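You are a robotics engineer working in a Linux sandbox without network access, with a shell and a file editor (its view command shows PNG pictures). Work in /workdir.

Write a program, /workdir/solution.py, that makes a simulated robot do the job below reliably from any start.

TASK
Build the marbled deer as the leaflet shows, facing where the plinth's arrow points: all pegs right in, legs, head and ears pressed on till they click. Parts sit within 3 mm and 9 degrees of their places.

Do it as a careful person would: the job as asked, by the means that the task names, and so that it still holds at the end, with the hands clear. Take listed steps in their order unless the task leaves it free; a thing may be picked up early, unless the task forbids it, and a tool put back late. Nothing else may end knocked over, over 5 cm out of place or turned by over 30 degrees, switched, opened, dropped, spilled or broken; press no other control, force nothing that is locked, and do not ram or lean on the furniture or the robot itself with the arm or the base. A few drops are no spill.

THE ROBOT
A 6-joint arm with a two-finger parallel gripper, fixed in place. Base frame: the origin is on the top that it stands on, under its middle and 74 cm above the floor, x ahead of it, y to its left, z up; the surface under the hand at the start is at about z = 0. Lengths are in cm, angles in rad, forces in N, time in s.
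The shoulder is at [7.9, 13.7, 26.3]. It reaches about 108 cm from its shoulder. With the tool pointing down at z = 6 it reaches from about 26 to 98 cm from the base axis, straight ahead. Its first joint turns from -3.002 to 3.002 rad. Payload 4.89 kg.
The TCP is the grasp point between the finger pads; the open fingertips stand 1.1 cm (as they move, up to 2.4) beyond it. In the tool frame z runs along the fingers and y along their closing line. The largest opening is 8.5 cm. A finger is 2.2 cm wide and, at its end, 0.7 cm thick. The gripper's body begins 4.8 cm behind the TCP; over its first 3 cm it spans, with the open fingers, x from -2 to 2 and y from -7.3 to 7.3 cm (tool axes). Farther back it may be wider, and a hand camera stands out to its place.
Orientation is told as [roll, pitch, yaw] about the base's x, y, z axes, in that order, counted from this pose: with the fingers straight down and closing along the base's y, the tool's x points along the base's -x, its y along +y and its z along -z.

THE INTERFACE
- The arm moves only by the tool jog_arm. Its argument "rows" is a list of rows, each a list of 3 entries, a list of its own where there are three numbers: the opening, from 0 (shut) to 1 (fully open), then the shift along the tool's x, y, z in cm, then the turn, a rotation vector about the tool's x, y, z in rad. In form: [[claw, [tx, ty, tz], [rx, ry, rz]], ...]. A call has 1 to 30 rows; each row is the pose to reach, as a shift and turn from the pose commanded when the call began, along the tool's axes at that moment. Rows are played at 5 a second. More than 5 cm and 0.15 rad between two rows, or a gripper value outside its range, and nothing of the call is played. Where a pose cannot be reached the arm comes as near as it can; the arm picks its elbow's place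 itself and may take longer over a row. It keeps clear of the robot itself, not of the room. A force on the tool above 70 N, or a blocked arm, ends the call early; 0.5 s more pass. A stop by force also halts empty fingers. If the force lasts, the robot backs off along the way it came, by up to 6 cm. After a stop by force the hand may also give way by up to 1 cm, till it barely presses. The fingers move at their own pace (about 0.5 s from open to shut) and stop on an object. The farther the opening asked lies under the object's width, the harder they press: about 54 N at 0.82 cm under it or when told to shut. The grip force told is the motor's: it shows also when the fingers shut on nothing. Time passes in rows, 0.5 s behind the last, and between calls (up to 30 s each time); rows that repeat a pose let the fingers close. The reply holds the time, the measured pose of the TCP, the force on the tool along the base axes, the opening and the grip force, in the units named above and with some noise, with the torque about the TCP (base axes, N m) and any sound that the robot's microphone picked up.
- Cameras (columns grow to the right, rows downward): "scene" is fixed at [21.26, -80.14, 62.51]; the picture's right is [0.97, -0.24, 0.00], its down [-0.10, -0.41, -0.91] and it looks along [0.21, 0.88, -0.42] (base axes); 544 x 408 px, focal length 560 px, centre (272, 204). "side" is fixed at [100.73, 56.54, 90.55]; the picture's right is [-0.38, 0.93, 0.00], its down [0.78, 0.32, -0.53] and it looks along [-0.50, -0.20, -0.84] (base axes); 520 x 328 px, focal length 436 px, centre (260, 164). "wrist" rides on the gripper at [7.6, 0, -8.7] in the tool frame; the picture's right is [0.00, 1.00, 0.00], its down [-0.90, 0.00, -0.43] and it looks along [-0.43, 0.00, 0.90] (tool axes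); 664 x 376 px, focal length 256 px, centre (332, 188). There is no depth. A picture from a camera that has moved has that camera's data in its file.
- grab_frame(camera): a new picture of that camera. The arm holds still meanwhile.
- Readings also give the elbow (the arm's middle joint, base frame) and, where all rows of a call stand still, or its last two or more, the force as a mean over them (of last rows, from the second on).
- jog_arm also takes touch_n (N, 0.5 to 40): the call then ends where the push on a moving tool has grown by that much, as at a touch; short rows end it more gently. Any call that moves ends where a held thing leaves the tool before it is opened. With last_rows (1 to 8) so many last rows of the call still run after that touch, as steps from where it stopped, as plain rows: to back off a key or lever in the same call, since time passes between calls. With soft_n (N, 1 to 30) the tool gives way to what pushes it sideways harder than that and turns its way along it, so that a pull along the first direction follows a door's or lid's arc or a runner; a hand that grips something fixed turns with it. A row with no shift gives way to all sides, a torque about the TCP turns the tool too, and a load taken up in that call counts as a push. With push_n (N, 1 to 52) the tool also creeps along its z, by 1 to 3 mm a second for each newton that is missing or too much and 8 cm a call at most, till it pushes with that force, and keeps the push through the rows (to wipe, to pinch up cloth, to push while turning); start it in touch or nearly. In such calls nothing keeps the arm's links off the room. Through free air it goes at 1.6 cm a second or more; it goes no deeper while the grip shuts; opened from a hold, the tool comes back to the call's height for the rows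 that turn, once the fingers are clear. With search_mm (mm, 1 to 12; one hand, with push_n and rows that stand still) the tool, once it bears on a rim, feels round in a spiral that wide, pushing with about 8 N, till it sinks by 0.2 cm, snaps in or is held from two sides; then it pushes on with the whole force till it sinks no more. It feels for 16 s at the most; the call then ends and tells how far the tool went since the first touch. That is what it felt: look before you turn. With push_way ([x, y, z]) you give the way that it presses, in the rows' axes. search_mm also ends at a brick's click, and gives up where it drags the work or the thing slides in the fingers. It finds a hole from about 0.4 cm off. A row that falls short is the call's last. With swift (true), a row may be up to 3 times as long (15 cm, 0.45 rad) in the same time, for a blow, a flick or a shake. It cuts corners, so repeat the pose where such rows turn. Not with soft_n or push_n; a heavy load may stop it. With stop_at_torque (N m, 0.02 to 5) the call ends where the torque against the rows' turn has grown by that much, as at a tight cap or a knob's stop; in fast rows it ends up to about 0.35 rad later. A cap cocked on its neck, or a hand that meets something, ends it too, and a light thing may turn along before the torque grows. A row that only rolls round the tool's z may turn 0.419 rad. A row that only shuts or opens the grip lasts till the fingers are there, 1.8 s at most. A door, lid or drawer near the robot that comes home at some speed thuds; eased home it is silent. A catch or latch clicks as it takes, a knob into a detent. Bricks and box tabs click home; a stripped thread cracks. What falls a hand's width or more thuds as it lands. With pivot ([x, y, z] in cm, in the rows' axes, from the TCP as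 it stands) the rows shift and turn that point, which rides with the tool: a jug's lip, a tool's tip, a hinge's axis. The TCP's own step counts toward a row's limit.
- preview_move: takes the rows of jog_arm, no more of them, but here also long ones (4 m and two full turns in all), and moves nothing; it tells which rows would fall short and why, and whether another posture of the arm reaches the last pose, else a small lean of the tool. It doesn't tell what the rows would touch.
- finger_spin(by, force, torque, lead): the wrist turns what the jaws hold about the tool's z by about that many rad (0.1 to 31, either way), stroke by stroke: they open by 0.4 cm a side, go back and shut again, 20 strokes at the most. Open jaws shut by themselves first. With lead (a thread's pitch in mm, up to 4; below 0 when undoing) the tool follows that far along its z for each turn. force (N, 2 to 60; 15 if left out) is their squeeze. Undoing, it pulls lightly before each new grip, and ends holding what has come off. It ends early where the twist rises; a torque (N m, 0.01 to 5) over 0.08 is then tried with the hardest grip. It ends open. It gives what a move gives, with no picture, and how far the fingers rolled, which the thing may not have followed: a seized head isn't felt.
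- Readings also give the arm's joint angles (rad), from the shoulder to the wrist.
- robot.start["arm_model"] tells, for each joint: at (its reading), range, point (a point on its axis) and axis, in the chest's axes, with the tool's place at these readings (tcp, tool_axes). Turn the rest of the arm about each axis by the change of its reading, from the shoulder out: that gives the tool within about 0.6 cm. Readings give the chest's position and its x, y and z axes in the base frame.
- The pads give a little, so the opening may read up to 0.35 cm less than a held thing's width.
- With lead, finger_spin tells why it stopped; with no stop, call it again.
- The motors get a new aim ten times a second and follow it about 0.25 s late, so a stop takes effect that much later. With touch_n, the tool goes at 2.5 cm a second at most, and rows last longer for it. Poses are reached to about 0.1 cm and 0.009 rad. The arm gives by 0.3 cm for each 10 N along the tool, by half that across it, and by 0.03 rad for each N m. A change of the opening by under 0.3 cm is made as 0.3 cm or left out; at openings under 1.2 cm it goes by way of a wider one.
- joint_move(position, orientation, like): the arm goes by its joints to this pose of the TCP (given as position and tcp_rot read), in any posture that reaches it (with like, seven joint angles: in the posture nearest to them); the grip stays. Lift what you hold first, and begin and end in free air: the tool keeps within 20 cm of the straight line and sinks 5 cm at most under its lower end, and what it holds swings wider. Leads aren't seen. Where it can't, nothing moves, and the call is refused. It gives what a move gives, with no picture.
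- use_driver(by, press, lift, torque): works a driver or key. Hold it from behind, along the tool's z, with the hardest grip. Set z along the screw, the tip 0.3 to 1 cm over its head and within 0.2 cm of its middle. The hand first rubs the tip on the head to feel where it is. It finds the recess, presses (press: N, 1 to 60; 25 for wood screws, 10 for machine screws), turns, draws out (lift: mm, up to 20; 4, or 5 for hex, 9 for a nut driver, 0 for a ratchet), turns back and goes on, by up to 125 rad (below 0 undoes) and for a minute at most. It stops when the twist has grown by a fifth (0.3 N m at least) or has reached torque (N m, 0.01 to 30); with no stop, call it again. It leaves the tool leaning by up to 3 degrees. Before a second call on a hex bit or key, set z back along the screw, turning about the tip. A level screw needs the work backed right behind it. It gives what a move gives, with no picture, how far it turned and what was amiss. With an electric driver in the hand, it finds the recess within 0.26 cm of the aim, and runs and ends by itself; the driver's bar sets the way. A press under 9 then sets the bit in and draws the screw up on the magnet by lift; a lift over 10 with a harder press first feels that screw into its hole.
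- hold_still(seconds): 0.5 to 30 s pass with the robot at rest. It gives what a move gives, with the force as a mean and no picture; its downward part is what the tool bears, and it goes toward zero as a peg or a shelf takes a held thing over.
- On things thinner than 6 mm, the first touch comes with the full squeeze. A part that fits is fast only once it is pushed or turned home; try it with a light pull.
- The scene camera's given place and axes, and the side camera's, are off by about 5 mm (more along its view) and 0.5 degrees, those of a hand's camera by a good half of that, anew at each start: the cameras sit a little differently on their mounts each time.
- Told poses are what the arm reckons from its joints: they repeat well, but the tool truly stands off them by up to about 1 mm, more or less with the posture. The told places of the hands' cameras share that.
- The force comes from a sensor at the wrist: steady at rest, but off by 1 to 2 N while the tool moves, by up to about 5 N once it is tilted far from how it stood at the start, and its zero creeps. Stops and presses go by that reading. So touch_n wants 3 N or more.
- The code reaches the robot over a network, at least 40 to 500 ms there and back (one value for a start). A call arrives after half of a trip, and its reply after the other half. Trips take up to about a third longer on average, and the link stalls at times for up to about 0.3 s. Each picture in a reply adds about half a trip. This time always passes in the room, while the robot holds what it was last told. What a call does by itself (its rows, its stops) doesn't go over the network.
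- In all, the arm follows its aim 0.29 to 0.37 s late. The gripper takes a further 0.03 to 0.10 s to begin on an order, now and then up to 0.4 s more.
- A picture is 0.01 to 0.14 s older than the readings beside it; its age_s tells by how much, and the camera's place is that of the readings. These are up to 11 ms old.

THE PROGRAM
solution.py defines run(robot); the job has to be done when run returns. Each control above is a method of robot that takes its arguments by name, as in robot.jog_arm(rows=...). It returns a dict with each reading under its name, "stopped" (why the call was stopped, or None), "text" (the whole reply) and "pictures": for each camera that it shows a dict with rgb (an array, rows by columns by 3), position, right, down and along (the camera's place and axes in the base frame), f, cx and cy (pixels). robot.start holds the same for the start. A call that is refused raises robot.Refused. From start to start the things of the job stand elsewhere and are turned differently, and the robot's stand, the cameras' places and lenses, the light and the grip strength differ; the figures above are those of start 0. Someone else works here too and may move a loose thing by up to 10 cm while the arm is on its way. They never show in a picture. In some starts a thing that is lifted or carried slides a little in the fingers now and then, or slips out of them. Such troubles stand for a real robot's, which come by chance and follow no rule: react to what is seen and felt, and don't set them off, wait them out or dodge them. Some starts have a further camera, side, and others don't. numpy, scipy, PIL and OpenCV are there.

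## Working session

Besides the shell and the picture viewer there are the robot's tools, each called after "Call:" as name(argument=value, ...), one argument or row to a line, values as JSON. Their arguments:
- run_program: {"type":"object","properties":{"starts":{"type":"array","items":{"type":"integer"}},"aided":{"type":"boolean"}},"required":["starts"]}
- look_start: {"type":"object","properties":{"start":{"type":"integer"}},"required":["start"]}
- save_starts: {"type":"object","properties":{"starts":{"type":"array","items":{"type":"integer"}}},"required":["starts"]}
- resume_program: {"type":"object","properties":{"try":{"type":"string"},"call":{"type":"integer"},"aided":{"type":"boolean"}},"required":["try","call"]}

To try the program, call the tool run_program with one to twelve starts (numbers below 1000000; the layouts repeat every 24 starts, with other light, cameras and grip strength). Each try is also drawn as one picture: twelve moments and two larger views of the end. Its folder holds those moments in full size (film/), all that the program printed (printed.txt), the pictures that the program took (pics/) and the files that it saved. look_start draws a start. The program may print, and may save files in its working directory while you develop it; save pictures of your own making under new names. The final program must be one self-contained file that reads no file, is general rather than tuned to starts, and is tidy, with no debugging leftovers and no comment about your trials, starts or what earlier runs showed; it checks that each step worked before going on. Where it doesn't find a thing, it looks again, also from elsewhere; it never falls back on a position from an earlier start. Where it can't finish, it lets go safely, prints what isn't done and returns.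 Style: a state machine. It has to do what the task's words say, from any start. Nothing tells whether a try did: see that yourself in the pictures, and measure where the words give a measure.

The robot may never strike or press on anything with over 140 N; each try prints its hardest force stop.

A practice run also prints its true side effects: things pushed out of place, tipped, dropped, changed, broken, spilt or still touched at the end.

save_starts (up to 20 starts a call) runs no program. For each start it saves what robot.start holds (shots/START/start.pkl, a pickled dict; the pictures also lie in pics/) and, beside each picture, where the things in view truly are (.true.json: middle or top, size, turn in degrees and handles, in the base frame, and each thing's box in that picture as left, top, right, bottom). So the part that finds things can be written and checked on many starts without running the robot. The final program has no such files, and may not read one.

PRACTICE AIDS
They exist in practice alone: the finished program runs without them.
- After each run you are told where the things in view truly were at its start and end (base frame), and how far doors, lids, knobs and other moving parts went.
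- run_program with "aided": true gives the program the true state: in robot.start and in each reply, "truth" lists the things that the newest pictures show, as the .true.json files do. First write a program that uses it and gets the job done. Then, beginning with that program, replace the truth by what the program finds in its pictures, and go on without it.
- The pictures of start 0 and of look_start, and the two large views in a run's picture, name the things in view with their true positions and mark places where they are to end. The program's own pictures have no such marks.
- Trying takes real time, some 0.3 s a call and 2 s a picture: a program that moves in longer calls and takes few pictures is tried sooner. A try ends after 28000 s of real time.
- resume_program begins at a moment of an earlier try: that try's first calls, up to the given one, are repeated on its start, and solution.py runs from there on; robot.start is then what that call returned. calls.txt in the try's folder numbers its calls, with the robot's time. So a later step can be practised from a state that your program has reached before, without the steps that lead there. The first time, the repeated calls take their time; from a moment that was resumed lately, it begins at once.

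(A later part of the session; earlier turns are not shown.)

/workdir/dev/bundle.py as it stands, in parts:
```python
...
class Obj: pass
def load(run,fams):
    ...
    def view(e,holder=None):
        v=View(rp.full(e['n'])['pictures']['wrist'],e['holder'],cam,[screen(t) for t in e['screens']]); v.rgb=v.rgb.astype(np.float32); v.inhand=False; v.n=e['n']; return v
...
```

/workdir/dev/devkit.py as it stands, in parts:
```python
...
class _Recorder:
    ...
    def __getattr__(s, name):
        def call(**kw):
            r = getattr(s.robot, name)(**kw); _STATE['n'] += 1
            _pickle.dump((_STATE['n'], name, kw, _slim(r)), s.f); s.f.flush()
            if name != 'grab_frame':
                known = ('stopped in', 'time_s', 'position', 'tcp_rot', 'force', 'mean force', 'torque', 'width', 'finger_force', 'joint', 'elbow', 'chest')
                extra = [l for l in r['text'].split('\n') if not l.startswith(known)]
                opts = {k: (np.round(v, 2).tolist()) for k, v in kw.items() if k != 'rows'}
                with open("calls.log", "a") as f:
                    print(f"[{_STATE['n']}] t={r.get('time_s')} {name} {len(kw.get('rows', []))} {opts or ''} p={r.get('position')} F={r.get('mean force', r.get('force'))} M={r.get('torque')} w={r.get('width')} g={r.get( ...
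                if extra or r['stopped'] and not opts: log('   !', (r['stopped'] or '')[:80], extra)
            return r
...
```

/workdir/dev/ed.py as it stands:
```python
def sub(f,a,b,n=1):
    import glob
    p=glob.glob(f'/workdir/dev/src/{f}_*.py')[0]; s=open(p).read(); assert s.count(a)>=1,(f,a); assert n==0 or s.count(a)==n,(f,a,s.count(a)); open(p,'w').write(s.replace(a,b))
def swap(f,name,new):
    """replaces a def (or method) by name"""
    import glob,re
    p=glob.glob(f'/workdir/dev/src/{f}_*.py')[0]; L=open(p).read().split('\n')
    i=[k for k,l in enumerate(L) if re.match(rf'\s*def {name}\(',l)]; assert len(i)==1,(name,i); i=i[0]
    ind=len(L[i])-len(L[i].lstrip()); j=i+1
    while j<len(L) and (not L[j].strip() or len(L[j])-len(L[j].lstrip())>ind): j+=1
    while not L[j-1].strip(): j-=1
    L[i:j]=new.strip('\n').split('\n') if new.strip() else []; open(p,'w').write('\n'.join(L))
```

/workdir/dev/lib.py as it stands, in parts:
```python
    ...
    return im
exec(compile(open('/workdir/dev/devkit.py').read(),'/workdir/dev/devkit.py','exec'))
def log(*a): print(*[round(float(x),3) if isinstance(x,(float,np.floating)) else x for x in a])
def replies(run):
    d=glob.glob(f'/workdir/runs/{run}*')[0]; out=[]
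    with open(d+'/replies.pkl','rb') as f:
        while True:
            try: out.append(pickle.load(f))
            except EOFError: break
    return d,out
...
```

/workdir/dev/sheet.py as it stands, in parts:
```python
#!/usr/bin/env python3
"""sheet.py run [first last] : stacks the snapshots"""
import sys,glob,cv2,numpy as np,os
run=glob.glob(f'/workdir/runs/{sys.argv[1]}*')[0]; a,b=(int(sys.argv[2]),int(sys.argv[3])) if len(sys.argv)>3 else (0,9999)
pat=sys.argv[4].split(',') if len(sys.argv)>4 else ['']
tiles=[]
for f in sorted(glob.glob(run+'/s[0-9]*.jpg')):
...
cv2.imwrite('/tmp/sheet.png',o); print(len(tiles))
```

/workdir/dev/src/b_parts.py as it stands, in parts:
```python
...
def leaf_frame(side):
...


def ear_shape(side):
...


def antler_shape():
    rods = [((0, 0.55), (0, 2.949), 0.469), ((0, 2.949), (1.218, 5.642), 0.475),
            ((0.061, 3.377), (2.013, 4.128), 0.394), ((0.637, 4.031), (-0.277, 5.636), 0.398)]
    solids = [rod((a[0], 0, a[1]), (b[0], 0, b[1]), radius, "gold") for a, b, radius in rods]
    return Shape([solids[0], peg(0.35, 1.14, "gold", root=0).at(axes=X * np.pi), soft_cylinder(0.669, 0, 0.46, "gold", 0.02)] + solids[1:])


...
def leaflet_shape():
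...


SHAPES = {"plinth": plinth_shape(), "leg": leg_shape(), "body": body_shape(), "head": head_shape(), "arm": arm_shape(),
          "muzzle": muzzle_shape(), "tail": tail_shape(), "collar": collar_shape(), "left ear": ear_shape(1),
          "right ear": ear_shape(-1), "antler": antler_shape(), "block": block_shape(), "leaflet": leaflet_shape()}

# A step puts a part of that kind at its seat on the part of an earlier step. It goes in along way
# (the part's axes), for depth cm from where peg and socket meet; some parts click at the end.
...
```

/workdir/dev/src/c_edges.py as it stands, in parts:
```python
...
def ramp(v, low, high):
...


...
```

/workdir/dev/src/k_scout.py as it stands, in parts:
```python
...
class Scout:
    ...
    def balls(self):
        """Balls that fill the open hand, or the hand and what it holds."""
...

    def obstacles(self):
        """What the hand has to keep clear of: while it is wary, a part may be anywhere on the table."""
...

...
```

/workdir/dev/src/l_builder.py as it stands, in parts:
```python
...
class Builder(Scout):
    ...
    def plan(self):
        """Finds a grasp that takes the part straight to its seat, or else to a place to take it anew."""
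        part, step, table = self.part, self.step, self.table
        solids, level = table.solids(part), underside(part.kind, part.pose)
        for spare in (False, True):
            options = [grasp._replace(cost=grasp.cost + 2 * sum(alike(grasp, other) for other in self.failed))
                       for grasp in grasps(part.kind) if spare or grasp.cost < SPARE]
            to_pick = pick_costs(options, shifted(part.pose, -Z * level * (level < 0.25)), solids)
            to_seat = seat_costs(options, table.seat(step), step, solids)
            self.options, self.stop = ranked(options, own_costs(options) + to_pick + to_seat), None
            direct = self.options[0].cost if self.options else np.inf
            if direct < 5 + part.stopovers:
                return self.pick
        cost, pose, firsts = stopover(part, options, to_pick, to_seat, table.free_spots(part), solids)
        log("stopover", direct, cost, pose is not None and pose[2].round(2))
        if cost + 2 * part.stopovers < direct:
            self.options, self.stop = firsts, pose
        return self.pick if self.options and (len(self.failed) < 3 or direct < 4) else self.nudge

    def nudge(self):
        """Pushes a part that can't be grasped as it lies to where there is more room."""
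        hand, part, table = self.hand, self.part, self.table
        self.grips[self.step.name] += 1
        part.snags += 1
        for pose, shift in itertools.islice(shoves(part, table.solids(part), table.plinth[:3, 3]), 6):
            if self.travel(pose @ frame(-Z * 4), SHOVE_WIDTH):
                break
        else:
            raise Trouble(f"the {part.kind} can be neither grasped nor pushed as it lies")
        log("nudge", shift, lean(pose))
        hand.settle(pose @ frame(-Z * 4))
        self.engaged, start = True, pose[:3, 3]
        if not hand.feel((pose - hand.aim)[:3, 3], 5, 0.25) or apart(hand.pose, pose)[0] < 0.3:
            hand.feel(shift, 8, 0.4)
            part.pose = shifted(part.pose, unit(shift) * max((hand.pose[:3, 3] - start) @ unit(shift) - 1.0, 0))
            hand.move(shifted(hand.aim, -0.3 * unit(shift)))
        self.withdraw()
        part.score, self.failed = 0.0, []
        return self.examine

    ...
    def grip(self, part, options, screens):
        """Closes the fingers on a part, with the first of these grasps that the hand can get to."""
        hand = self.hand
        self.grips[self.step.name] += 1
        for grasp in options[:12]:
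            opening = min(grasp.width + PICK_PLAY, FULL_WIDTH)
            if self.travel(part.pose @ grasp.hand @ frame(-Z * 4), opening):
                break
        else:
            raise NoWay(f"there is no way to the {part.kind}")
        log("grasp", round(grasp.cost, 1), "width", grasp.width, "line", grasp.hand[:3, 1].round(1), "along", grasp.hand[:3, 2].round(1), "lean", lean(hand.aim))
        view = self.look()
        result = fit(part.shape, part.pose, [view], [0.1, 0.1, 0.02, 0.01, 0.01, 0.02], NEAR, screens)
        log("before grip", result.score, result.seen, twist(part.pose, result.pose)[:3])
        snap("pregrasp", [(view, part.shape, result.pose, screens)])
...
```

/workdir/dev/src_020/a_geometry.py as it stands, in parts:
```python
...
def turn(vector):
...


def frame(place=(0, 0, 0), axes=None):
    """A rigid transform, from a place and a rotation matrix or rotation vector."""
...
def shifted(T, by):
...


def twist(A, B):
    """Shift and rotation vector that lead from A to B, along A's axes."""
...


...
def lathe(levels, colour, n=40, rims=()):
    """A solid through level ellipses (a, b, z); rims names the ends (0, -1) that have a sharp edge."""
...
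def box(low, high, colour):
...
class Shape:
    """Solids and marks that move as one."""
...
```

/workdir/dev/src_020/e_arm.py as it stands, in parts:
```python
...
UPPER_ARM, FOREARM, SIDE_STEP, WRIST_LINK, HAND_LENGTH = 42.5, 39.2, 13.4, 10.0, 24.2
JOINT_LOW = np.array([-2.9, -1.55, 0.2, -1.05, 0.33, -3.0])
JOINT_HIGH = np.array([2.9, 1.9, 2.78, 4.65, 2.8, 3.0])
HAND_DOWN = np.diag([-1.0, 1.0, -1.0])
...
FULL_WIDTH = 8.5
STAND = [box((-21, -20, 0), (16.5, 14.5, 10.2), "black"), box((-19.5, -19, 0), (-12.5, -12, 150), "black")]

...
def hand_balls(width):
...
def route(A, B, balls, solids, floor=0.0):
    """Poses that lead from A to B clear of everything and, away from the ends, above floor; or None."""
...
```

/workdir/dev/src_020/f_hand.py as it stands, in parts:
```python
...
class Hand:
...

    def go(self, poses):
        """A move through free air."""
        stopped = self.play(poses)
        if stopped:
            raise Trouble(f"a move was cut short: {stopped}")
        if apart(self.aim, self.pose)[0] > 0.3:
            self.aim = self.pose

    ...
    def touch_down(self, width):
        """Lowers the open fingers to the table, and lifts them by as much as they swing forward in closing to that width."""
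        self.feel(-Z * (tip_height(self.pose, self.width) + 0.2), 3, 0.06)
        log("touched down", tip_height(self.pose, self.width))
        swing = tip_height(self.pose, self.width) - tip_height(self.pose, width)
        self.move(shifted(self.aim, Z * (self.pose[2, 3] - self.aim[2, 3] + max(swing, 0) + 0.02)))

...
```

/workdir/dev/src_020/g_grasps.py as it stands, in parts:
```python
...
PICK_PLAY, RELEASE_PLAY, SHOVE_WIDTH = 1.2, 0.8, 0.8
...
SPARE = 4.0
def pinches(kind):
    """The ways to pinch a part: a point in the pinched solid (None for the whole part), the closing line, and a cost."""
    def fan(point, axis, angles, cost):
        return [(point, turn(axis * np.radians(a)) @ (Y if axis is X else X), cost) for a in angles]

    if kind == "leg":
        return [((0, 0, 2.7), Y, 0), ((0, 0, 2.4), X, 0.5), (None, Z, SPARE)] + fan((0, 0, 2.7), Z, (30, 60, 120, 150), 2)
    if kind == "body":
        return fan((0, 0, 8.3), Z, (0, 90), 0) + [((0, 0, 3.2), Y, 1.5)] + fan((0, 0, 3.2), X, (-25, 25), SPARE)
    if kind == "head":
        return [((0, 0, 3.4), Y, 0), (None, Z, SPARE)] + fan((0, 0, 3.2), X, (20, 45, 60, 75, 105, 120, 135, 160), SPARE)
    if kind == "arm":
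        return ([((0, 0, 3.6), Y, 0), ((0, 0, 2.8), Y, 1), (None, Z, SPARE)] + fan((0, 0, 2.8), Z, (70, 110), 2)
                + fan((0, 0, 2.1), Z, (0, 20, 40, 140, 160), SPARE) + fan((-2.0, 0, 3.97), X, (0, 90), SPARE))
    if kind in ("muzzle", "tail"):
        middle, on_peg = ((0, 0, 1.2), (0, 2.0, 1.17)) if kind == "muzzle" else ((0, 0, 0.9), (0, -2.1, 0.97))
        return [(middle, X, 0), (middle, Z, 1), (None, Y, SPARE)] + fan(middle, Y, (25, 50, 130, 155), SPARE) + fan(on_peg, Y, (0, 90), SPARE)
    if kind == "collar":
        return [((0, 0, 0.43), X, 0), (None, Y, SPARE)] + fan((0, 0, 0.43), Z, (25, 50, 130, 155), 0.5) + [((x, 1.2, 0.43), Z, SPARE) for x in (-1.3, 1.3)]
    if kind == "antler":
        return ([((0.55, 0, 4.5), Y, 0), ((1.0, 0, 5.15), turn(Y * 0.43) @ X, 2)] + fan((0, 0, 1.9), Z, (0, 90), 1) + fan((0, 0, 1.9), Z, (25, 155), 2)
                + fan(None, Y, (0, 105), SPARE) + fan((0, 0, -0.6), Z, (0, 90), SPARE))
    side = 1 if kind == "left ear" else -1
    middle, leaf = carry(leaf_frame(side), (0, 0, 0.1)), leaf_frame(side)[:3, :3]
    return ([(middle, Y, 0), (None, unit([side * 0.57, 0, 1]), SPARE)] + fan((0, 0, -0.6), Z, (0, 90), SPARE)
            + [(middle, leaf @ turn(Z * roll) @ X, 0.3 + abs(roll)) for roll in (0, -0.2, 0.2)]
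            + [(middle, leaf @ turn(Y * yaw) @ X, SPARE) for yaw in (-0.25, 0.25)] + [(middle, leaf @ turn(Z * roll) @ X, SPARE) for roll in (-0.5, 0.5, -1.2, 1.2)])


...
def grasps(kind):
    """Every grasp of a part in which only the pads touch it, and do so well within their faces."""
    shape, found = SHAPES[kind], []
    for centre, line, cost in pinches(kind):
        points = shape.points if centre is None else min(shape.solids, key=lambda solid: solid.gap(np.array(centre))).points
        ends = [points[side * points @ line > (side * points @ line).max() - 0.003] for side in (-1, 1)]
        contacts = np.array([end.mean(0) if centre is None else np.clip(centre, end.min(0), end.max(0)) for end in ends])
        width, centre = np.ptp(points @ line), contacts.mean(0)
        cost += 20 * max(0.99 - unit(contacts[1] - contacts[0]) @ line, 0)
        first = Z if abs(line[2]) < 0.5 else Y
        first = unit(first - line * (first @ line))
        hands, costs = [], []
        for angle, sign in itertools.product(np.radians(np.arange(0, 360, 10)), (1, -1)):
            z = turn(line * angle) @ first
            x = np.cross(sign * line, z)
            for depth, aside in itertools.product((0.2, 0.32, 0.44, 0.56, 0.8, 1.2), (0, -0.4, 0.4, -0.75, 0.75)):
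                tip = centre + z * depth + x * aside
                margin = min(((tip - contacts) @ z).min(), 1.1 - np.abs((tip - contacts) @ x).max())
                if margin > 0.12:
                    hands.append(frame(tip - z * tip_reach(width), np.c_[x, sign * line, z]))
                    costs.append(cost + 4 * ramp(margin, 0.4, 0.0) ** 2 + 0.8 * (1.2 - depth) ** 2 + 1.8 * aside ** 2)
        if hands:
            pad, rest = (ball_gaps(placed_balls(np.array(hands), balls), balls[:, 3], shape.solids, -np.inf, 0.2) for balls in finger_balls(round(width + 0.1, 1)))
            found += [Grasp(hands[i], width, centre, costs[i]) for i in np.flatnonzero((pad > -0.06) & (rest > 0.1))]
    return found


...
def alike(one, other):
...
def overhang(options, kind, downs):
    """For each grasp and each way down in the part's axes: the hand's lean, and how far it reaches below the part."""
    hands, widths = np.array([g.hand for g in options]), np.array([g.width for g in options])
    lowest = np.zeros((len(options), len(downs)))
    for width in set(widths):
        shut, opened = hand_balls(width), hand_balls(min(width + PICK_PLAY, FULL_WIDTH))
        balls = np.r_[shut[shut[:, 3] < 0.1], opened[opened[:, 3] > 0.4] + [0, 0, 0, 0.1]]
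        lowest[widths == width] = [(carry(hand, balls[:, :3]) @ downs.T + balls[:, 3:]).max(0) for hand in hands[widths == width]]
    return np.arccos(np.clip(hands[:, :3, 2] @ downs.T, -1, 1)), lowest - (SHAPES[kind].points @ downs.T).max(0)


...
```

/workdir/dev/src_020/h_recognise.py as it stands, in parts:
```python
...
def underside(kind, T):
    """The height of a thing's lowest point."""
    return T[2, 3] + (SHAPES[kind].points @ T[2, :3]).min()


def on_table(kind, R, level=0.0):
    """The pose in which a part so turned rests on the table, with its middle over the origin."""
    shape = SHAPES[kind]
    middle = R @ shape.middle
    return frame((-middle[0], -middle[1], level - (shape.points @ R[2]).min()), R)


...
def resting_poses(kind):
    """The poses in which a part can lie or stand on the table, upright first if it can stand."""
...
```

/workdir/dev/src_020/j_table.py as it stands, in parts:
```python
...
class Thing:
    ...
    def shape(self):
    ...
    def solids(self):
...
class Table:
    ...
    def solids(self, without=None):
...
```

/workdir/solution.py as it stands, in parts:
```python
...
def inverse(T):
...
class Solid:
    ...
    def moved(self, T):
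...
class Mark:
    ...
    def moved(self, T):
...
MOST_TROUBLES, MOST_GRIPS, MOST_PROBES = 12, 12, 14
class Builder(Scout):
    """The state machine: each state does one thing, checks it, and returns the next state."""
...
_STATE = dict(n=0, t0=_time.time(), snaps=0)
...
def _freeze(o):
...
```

```bash
cd /workdir/runs; f=021_start78/log.txt; sed -n '/===== head/,/===== left ear/p' $f | head -14 | cut -c1-150 | sed 's/  */ /g';  sed -n '/===== left ear/,$p' $f | grep -v "^\[[0-9]*\] \(deer\|inspect\|before\)" | awk '/probe/{printf "%s %s %s %s|", $1,$3,$4,$5; next} /touch [0-9]/{printf " %s:%s", $3,$4; if (++n%10==0) print ""; next} {print ""; print}' | cut -c1-220 | sed 's/  */ /g' | grep -v "^$" | head -100
```

```text
[362] ===== head 693
[367] inspect head 0.843 [ 0. -0. 1. 0.05] [('head', 0.82, 1.0)]
[372] inspect head 0.852 [ 0. -0. 1. 0.03] [('head', 0.84, 1.0)]
[375] inspect head 0.823 [ 0. -0. 1. 0.01] [('head', 0.8, 1.0)]
[377] inspect head 0.837 [ 0. -0. 1. 0.02] [('head', 0.82, 1.0)]
[380] grasp 2.0 width 5.82 line [0. 1. 0.] along [-0.5 0. -0.9] lean 0.523
[381] before grip 0.885 439.0 [ 0.041 0.037 -0.004]
[384] ! ["out of reach, approached as far as the arm can: row 17 (row 17: the arm would meet the robot's body; short by 0.3 cm and 0.0 rad)"]
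[384] TROUBLE pick the fingers met something on their way round the head
[398] inspect head 0.881 [0. 0. 1. 0.02] [('head', 0.87, 1.0)]
[403] inspect head 0.884 [ 0. -0. 1. -0.] [('head', 0.88, 1.0)]
[405] inspect head 0.871 [ 0. -0. 1. -0.01] [('head', 0.86, 1.0)]
[407] inspect head 0.875 [ 0. -0. 1. -0.] [('head', 0.86, 1.0)]
[408] grasp 2.6 width 5.82 line [-0. -1. -0.] along [-0.5 0. -0.9] lean 0.523
[466] ===== left ear 899
[472] grasp 4.2 width 2.084 line [ 0.7 0.2 -0.7] along [-0.3 -0.8 -0.6] lean 0.768
[477] touched down -0.086
[480] gripped -0.084
[482] in hand 0.967 0.962 [ 0.03 -0.02 0.02 0.01 0. 0.01] [ 0.04 -0.02 0.02 0. 0.02 0.01]
[488] in hand 0.935 0.937 [ 0.03 -0.02 0.03 0.02 0.01 0.01] [ 0.02 -0.01 0.05 0.02 0.06 0.02]
[491] in hand 0.948 0.953 [ 0.03 -0.01 0.03 0.03 0. 0.02] [ 0.01 -0.02 0.07 0.04 0.01 0.03]
 4:0.23
[496] push 20 -0.021
[497] ! ['heard: snap']
[497] push 30 -0.221
[503] CHECK left ear 0.897 126.0 [ 0.079 0.006 -0.052 0.01 0.033 0.033] deer 0.82
[503] ===== right ear 970
[508] stopover 5.143 6.957 [0.17 0.98 0.07 0.77]
[509] grasp 5.1 width 2.084 line [ 0.7 -0.2 0.7] along [ 0.2 -0.8 -0.5] lean 0.59
[514] touched down -0.103
[517] gripped -0.164
[519] in hand 0.876 0.915 [ 0.01 -0. 0.01 -0.01 -0. -0. ] [-0. -0. 0.04 0.01 -0.03 0. ]
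[525] in hand 0.918 0.905 [ 0.02 0.01 0.01 -0. 0. -0.02] [ 0.03 0.01 0.03 0. 0.01 -0.01]
[529] in hand 0.797 0.844 [ 0. -0. 0. -0.01 -0.01 -0.01] [-0. 0. 0.03 -0.02 -0.07 -0.02]
 4:0.304
[535] ! ['heard: snap']
[535] push 20 0.093
[541] CHECK right ear 0.918 158.0 [ 0.037 -0.018 0.061 -0.043 -0.023 0.118] deer 0.783
[541] ===== left antler 1048
[546] grasp 0.0 width 0.95 line [0. 1. 0.] along [ 0. 0. -1.] lean 0.008
[552] gripped 0.04
[554] in hand 0.769 0.77 [-0. -0. -0.01 0.02 -0.01 -0. ] [-0.04 -0. -0.03 0.02 0. 0. ]
[559] in hand 0.682 0.726 [-0.02 -0.01 -0.02 0.01 -0. -0. ] [-0.06 -0.01 -0.01 0.02 0.01 0.01]
[563] in hand 0.618 0.627 [-0.02 -0.01 -0.02 0.01 0. -0.01] [-0.04 -0.01 -0.02 0.01 0.01 -0.01]
 4:-0.057
[573] CHECK left antler 0.806 211.0 [ 0.071 0.073 -0.051 -0.008 0.001 -0.003] deer 0.802
[573] ===== right antler 1109
[586] grasp 0.0 width 0.95 line [-0. -1. -0.] along [ 0. 0. -1.] lean 0.003
[592] gripped 0.04
[594] in hand 0.726 0.782 [-0.01 -0.01 -0.01 -0. -0.01 0.01] [ 0.06 -0. -0.05 0. -0.02 0.01]
[599] in hand 0.669 0.651 [0.01 0. 0.01 0.01 0. 0. ] [0.01 0.01 0.02 0.01 0.02 0. ]
[603] in hand 0.649 0.631 [ 0.01 0. 0.01 0.01 0. -0. ] [ 0.03 0.01 0.02 0. 0.02 -0. ]
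 4:1.26 7:1.241[612] [ 0.16 -0.| 4:1.25 7:1.25[621] [0. 0.16 0.| 4:1.259 7:1.249[629] [-0. -0.16 -0.| 4:1.232
 7:1.232[637] [0.16 0.16 0.| 4:1.228 7:1.228[645] [ 0.16 -0.16| 4:1.232 7:1.232[654] [-0.16 0. -0.| 4:1.221 7:1.221[662] [ 0.32 -0.| 4:1.19 7:1.19 10:1.19
 13:1.19[678] [-0.16 0.16 -0.| 4:1.249 7:1.249[686] [-0.16 -0.16 -0.| 4:1.243 7:1.243[694] [0.32 0.16 0.| 4:1.179 7:1.178 10:1.178 13:1.178[710] [ 0.32 -0.16| 4:1.201
 7:1.2 10:1.221[721] [0. 0.32 0.| 4:1.247 7:1.247[730] [-0. -0.32 -0.| 4:1.234 7:1.264[739] [-0.32 0. -0.| 4:1.242 7:1.242
[751] in hand 0.65 0.634 [ 0. 0.01 0. 0. 0. -0.01] [ 0.01 0.01 -0. 0. 0.03 -0.01]
[755] in hand 0.647 0.746 [ 0.01 0. 0.01 0. 0. -0. ] [-0.33 -0.01 0.18 0.01 -0.3 0.01]
 4:1.277 7:1.277
[766] [ 0.16 -0.| 4:1.238 7:1.228[775] [-0. 0.16 0.| 4:1.297 7:1.297[784] [ 0. -0.16| 4:1.267 7:1.267[793] [0.16 0.16 0.| 4:1.258 7:1.248[802] [ 0.16 -0.16| 4:1.268 7:1.268
[811] [-0.16 0. -0.| 4:1.267 7:1.287[820] [ 0.32 -0.| 4:1.218 7:1.208 10:1.228[832] [-0.16 0.16 -0.| 4:1.287 7:1.287[841] [-0.16 -0.16 -0.| 4:1.287 7:1.287[850] [0.32 0.16 0.| 4:1.228
 7:1.228[859] [ 0.32 -0.16| 4:1.218 7:1.218 10:1.218 13:1.218[875] [-0. 0.32 0.| 4:1.267 7:1.267[884] [ 0. -0.32| 4:1.277 7:1.277[893] [0.16 0.32 0.| 4:1.248
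 7:1.248
[905] in hand 0.649 0.671 [ 0. 0. -0. 0.01 0. 0. ] [ 0. -0. -0. 0.01 0.01 0.01]
[909] in hand 0.605 0.629 [ 0.01 -0. 0. 0.01 0. 0.02] [ 0.03 -0.01 0.03 0.01 0. 0.03]
 4:1.309 7:1.309[920] [ 0.16 -0.| 4:1.23 7:1.23 10:1.22 13:1.24[936] [-0. 0.16 0.| 4:1.319 7:1.319[945] [0.16 0.16 0.| 4:1.22
 7:1.22 10:1.22 13:1.22[961] [ 0. -0.16| 4:1.289 7:1.289[970] [ 0.16 -0.16| 4:1.25 7:1.25 10:1.25 13:1.23[986] [-0.16 0. -0.| 4:1.258
 7:1.268[994] [ 0.32 -0.| 4:1.63 7:1.61[1002] [-0.16 0.16 -0.| 4:1.278 7:1.278[1011] [-0.16 -0.16 -0.| 4:1.278 7:1.278[1019] [0.32 0.16 0.| 4:1.24 7:1.23 10:1.23
 13:1.23[1035] [ 0.32 -0.16| 4:1.6 7:1.22 10:1.22 13:1.23[1051] [-0. 0.32 0.| 4:1.259 7:1.259 10:1.259 13:1.259[1066] [0.16 0.32 0.| 4:1.21
 7:1.2 10:1.2 13:1.2[1081] [ 0. -0.32| 4:1.269 7:1.269
[1088] TROUBLE insert the right antler does not go in
[1101] spot gold [67. 33. 1.] [('antler', 0.58, -0.0), ('antler', 0.58, -0.0)]
[1106] grasp 4.6 width 0.938 line [-1. -0. -0.] along [ 0. 0.8 -0.6] lean 0.738
[1111] touched down -0.108
[1114] gripped 0.052
[1116] in hand 0.691 0.873 [ 0.01 -0.02 0. 0.01 0. -0.03] [ 0.01 0.07 0.01 0.04 0.02 -0.06]
[1116] SLID
[1122] in hand 0.814 0.813 [-0.01 -0.01 -0.01 -0.01 -0.01 0.02] [ 0. -0.01 -0.03 -0.01 -0.05 0.02]
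[1125] in hand 0.87 0.866 [-0.01 -0.01 -0.01 -0.01 -0.01 0.02] [ 0. -0.01 -0.02 -0.01 -0.06 0.02]
 4:1.288 7:1.288[1136] [-0. 0.16 0.| 4:1.309 7:1.308[1145] [ 0. -0.16| 4:0.247
 7:0.177 10:0.137 13:0.127
[1164] CHECK right antler 0.92 228.0 [-0.047 -0.008 -0.013 0.005 -0.013 0.004] deer 0.801
[1164] ===== muzzle 2537
[1170] grasp 1.0 width 3.639 line [1. 0. 0.] along [ 0. 0.2 -1. ] lean 0.176
[1176] gripped -0.079
[1178] in hand 0.898 0.892 [-0.06 -0.01 -0.04 -0. -0.01 0. ] [-0.07 -0. -0.05 -0. -0.03 -0. ]
[1180] ! stopped in row 7: the held thing left the tool; the commanded pose is now the me ['heard: thud']
[1180] TROUBLE aim the part slipped out of the fingers
[1192] spot white [57. 30. 2.] [('muzzle', 0.85, 0.4), ('muzzle', 0.84, 0.4)]
[1196] stopover inf 2.464 [0. 0.17 0.99 0.13]
[1198] grasp 0.8 width 3.639 line [1. 0. 0.] along [ 0. -0.6 -0.8] lean 0.494
[1202] touched down -0.096
[1205] gripped -0.079
[1207] in hand 0.734 0.801 [ 0.03 0. 0.02 -0.01 -0.02 0. ] [ 0.01 -0. 0.07 -0.01 -0.02 0. ]
[1209] in hand 0.888 0.885 [ 0.01 -0.01 0.01 -0.01 0.01 0.01] [ 0. -0.01 0.02 -0.01 0.02 0.01]
[1224] grasp 0.9 width 3.639 line [1. 0. 0.] along [ 0. 0.3 -0.9] lean 0.35
[1228] touched down -0.063
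[1231] gripped -0.079
[1233] in hand 0.907 0.905 [ 0.02 -0.01 0.01 -0. -0. -0. ] [ 0.04 -0.01 -0.01 -0. -0.03 -0. ]
[1238] in hand 0.777 0.754 [ 0.02 -0.01 0.01 0. -0.01 0. ] [ 0.02 -0.01 0. -0. -0.05 0. ]
[1241] in hand 0.852 0.832 [ 0.01 -0.01 0.01 0. -0.01 -0. ] [ 0. -0.01 0.02 -0. -0.06 -0. ]
 3.5:-0.25
[1252] CHECK muzzle 0.951 98.0 [ 0.138 0.178 -0.059 0.026 -0.007 0.02 ] deer 0.747
[1264] CHECK left arm 0.95 203.0 [-0.042 -0.022 -0.161 -0.014 0.063 0.025] deer 0.824
[1264] CHECK right arm 0.931 202.0 [-0.113 -0.037 -0.123 -0.001 0.068 -0.053] deer 0.844
[1264] CHECK tail 0.858 83.0 [ 0.095 0.055 -0.185 -0.051 -0.006 -0.019] deer 0.845
[1264] CHECK collar 0.875 144.0 [ 0.062 0.005 -0.075 -0.011 0.014 0.014] deer 0.846
[1264] CHECK left antler 0.939 279.0 [ 0.082 0.092 -0.012 0.001 -0.005 0.022] deer 0.845
[1264] CHECK right antler 0.94 280.0 [-0.078 -0.018 -0.009 0. -0.006 0.008] deer 0.845
[1264] CHECK muzzle 0.909 131.0 [ 0.162 0.202 -0.101 0.033 -0.003 0.029] deer 0.846
[1265] END 2714 {'left leg': 1, 'head': 1, 'right antler': 1, 'muzzle': 1} []
```

```bash
cd /workdir; python3 dev/sheet.py 021_start78 574 1130 pregrasp,inhand,seat
```

```text
20
```

View /tmp/sheet.png

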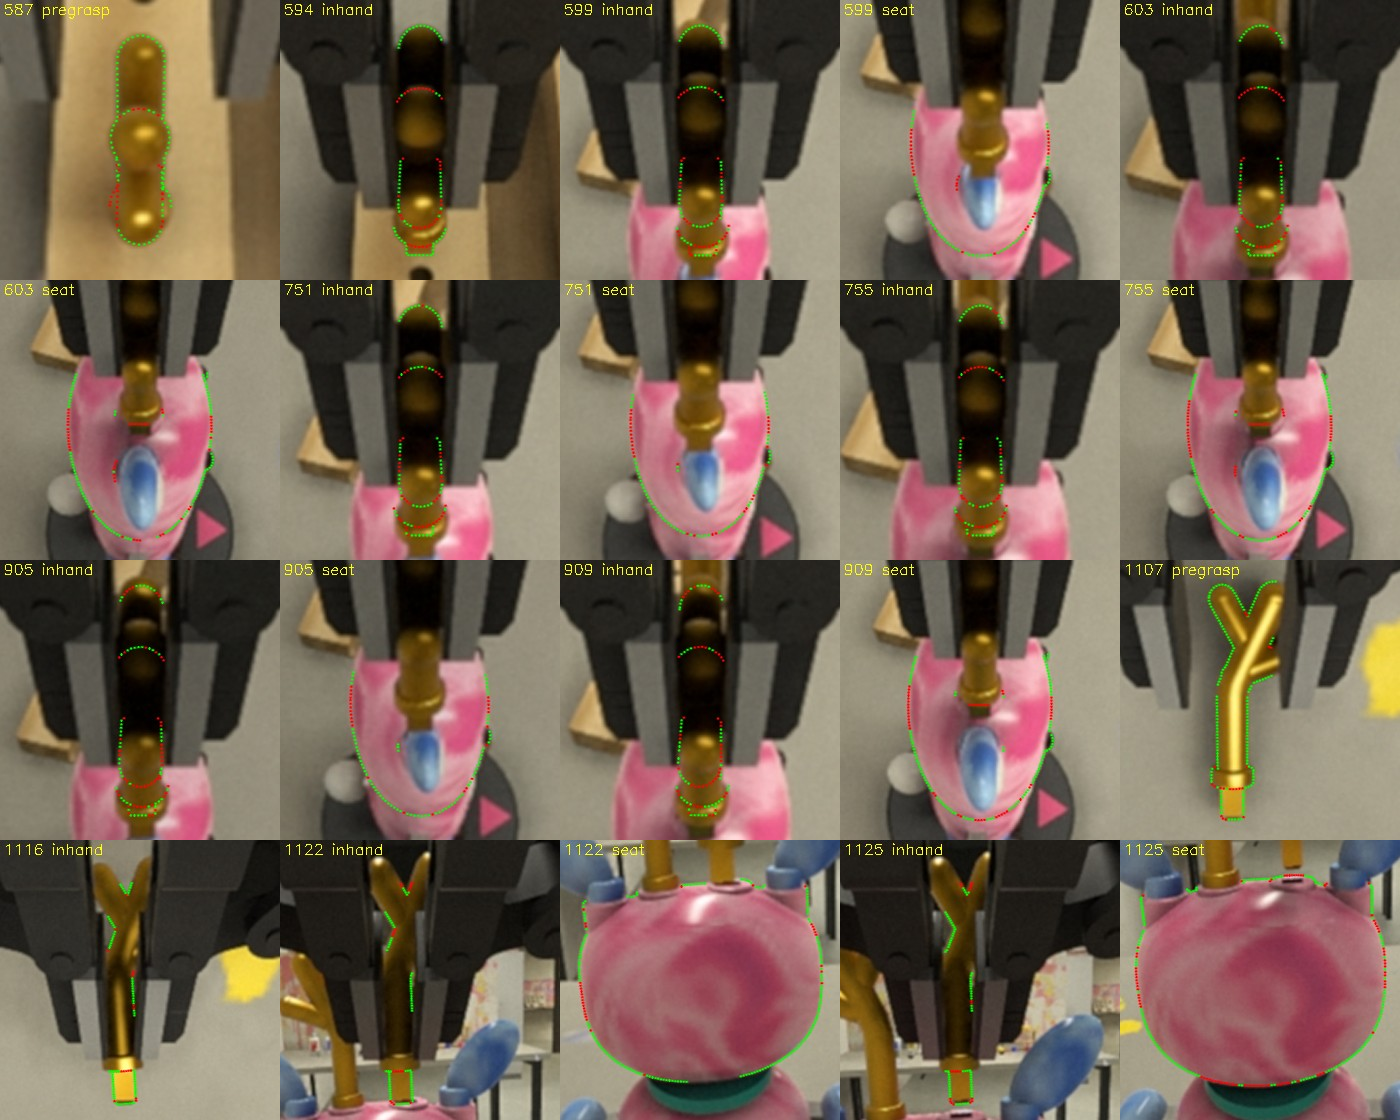

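```bash
cd /workdir/dev; cat > cases.py <<'EOF'
"""cases.py RUN : replays a run with its own solution.py and stores its in-hand cases"""
import sys,pickle,os,cv2,numpy as np,glob
run=sys.argv[1]; d=f'/workdir/runs/{run}'; os.makedirs('/tmp/c_'+run,exist_ok=True); os.chdir('/tmp/c_'+run)
exec(open(d+'/solution.py').read())
R={}
with open(d+'/replies.pkl','rb') as f:
    while True:
        try: r=pickle.load(f); R[r[0]]=r
        except EOFError: break
def full(n):
    r=dict(R[n][3]); r['pictures']={c:dict(p,rgb=cv2.imdecode(p['rgb'],1)) for c,p in r['pictures'].items()}; return r
class RP:
    start=full(0)
    def __getattr__(s,name):
        def call(**kw):
            _STATE['n']+=1; n=_STATE['n']
            if n not in R or R[n][1]!=name: done(f'diverged at {n}')
            return full(n)
        return call
OUT=[]
def snap(*a): pass
def keep(*a): pass
_f=Builder.find_in_hand; _g=Builder.grip
def g(s,*a):
    _g(s,*a); s.first=s.held.pose; s.gripn=_STATE['n']
def f(s,view):
    v=view[-1] if isinstance(view,list) else view
    deer=s.table.deer([n for n in s.table.built if n!=s.step.name]).moved(s.table.plinth).moved(inverse(v.holder))
    c=dict(n=_STATE['n'],grip=s.gripn,kind=s.held.kind,first=s.first,pivot=s.grasp.centre,width=s.hand.width,holder=v.holder,deer=_freeze(deer.solids) if np.linalg.norm(deer.middle)<30 else [])
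    OUT.append(c); _f(s,view); c['found']=s.held.pose
Builder.find_in_hand=f; Builder.grip=g
def done(why):
    pickle.dump((OUT,b.hand.camera.told,b.hand.camera.mount),open(d+'/cases.pkl','wb')); print(run,why,len(OUT)); sys.stdout.flush(); os._exit(0)
b=Builder(RP()); MOST_TROUBLES=3
b.run(b.survey); done('end')
EOF
export OMP_NUM_THREADS=1; time (echo 021_start78 021_start76 021_start73 020_start57 020_start75 020_start69 | xargs -n1 -P2 timeout 560 python3 cases.py 2>&1 | grep start)
```

```text
Still running in the background as job /tmp/bash_jobs.1000/72593c97f955 (pid 5957).
```

```bash
cd /workdir/dev; cat > /tmp/e2.py <<'EOF'
from ed import *
sub('b','''def antler_shape():''','''def ear_hull(side):
    """An ear as it meets the table and the pads: its leaf has eight sides."""
    up = np.linspace(-np.pi / 2, np.pi / 2, 9)
    leaf = lathe(np.c_[1.057 * np.cos(up), 0.611 * np.cos(up), 2.003 * np.sin(up)], "blue", 8)
    return Shape([leaf.moved(leaf_frame(side))] + ear_shape(side).solids[1:3])


def antler_shape():''')
sub('b','''"leaflet": leaflet_shape()}
''','''"leaflet": leaflet_shape()}
HULLS = {**SHAPES, "left ear": ear_hull(1), "right ear": ear_hull(-1)}
''')
sub('g','shape, found = SHAPES[kind], []','shape, found = HULLS[kind], []')
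sub('g','lowest - (SHAPES[kind].points','lowest - (HULLS[kind].points')
sub('h','(SHAPES[kind].points @ T[2, :3])','(HULLS[kind].points @ T[2, :3])')
sub('h','''    shape = SHAPES[kind]
    middle = R @ shape.middle
    return frame((-middle[0], -middle[1], level - (shape.points @ R[2]).min()), R)''','''    middle = R @ SHAPES[kind].middle
    return frame((-middle[0], -middle[1], level - (HULLS[kind].points @ R[2]).min()), R)''')
sub('h','''    shape = SHAPES[kind]
    bulk =''','''    shape = HULLS[kind]
    bulk =''')
sub('g','''            + [(middle, leaf @ turn(Z * roll) @ X, 0.3 + abs(roll)) for roll in (0, -0.2, 0.2)]
            + [(middle, leaf @ turn(Y * yaw) @ X, SPARE) for yaw in (-0.25, 0.25)] + [(middle, leaf @ turn(Z * roll) @ X, SPARE) for roll in (-0.5, 0.5, -1.2, 1.2)])''',
'''            + [(middle, leaf @ turn(Z * roll) @ X, 0.3 + abs(roll)) for roll in (0, -0.12, 0.12, -0.23, 0.23)]
            + [(middle, leaf @ turn(Z * roll) @ X, SPARE) for roll in (-1.34, 1.34)])''')
sub('g','(0, -0.4, 0.4, -0.75, 0.75))','(0, -0.4, 0.4, -0.65, 0.65, -0.85, 0.85))')
sub('g','''                margin = min(((tip - contacts) @ z).min(), 1.1 - np.abs((tip - contacts) @ x).max())
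                if margin > 0.12:
''','''                margins = np.array([((tip - contacts) @ z).min(), 1.1 - np.abs((tip - contacts) @ x).max()])
                if margins.min() > 0.12:
''')
sub('g','4 * ramp(margin, 0.4, 0.0) ** 2 + 0.8','[6, 3] @ ramp(margins, 0.4, 0.0) ** 2 + 0.8')
sub('f','max(swing, 0) + 0.02)))','max(swing - 0.04, 0))))')
sub('e','box((-19.5, -19, 0), (-12.5, -12, 150), "black")','box((-19.5, -19.5, 0), (-9.9, -11, 150), "black")')
sub('e','JOINT_HIGH = np.array([2.9,','JOINT_HIGH = np.array([2.12,')
sub('e','JOINT_LOW = np.array([-2.9,','JOINT_LOW = np.array([-2.5,')
sub('f','''    def go(self, poses):''','''    def reaches(self, poses):
        """Whether the robot says that it can go through the poses."""
        some = [twist(self.aim, poses[i]) for i in np.linspace(len(poses) - 1, 0, min(len(poses), 30)).astype(int)[::-1]]
        try:
            return "fall short" not in self.robot.preview_move(rows=[[1, d[:3].tolist(), d[3:].tolist()] for d in some])["text"]
        except self.robot.Refused:
            return False

    def go(self, poses):''')
swap('k','travel','''
    def travel(self, T, opening=FULL_WIDTH, then=()):
        """Goes to T if there is a free way and the poses after it are in reach, and returns whether it did; empty fingers go to that opening."""
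        hand, empty = self.hand, self.held is None
        poses = route(hand.aim, T, hand_balls(opening) if empty else self.balls(), self.obstacles(), 12.5 * empty)
        if poses is None or not hand.reaches(poses + list(then)):
            log("no way", poses is not None)
            return False
        hand.opening = opening if empty else hand.opening
        hand.go(poses)
        return True
''')
sub('l','if self.travel(part.pose @ grasp.hand @ frame(-Z * 4), opening):','if self.travel(part.pose @ grasp.hand @ frame(-Z * 4), opening, [part.pose @ grasp.hand]):')
sub('l','if self.travel(pose @ frame(-Z * 4), SHOVE_WIDTH):','if self.travel(pose @ frame(-Z * 4), SHOVE_WIDTH, [pose, shifted(pose, shift)]):')
swap('g','alike','''
def likeness_of(one, other):
    """2 for much the same grasp, 1 for another one along the same line, else 0."""
    axes = (one.hand[:3, :3] * other.hand[:3, :3]).sum(0)
    return (abs(axes[1]) > 0.95) * (1 + (axes[2] > 0.97))
''')
sub('l','2 * sum(alike(grasp, other) for other in self.failed)','1.5 * sum(likeness_of(grasp, other) for other in self.failed)')
EOF
PYTHONPATH=. python3 /tmp/e2.py; sed -i "s/if name != 'grab_frame':/if name not in ('grab_frame', 'preview_move'):/" devkit.py; python3 - <<'EOF'
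s=open('/workdir/dev/devkit.py').read()
s=s.replace("            return r\n        return call","            if name == 'preview_move' and 'fall short' in r['text']: log('   preview', r['text'][r['text'].index('('):][:90])\n            return r\n        return call")
open('/workdir/dev/devkit.py','w').write(s)
EOF
python3 - <<'EOF'
exec(open('/workdir/dev/lib.py').read())
for k in ('left ear','right ear'): print([p[2].round(2).tolist() for p in resting_poses(k)], len(grasps(k)))
EOF
```

```text
[[-0.15, 0.98, 0.08, 0.65], [-0.07, -1.0, 0.0, 0.69], [0.57, -0.72, -0.4, 0.85], [-0.79, -0.24, 0.56, 0.99]] 22622
[[0.11, 0.99, 0.03, 0.7], [0.01, -1.0, -0.04, 0.69], [0.79, 0.27, 0.54, 1.03]] 22622
```

```bash
cd /workdir; ls; ls runs | tail -20; cat /tmp/bash_jobs.1000/72593c97f955/stdout | tail -20; cat /tmp/bash_jobs.1000/72593c97f955/rc; ls -la runs/*/cases.pkl; wc -l dev/src/*
```

```text
dev
mont.py
pics
runs
shots
solution.py
start0
tab.py
015_start1
016_start1
017_start38
017_start45
018_start49
018_start51
019_start49
020_start48
020_start50
020_start57
020_start69
020_start71
020_start75
021_start73
021_start76
021_start77
021_start78
022_start77
023_start73
023_start77
-rw-r--r-- 1 agent agent 16299171 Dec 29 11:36 runs/020_start57/cases.pkl
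-rw-r--r-- 1 agent agent  5137479 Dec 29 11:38 runs/020_start75/cases.pkl
-rw-r--r-- 1 agent agent  3550085 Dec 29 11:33 runs/021_start73/cases.pkl
-rw-r--r-- 1 agent agent 10682272 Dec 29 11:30 runs/021_start76/cases.pkl
-rw-r--r-- 1 agent agent 15022573 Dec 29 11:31 runs/021_start78/cases.pkl
   204 dev/src/a_geometry.py
   140 dev/src/b_parts.py
   190 dev/src/c_edges.py
    80 dev/src/d_fit.py
   240 dev/src/e_arm.py
   133 dev/src/f_hand.py
   225 dev/src/g_grasps.py
   232 dev/src/h_recognise.py
    12 dev/src/head.py
   112 dev/src/i_survey.py
   123 dev/src/j_table.py
   250 dev/src/k_scout.py
   453 dev/src/l_builder.py
  2394 totalcat: /tmp/bash_jobs.1000/72593c97f955/rc: No such file or directory
```

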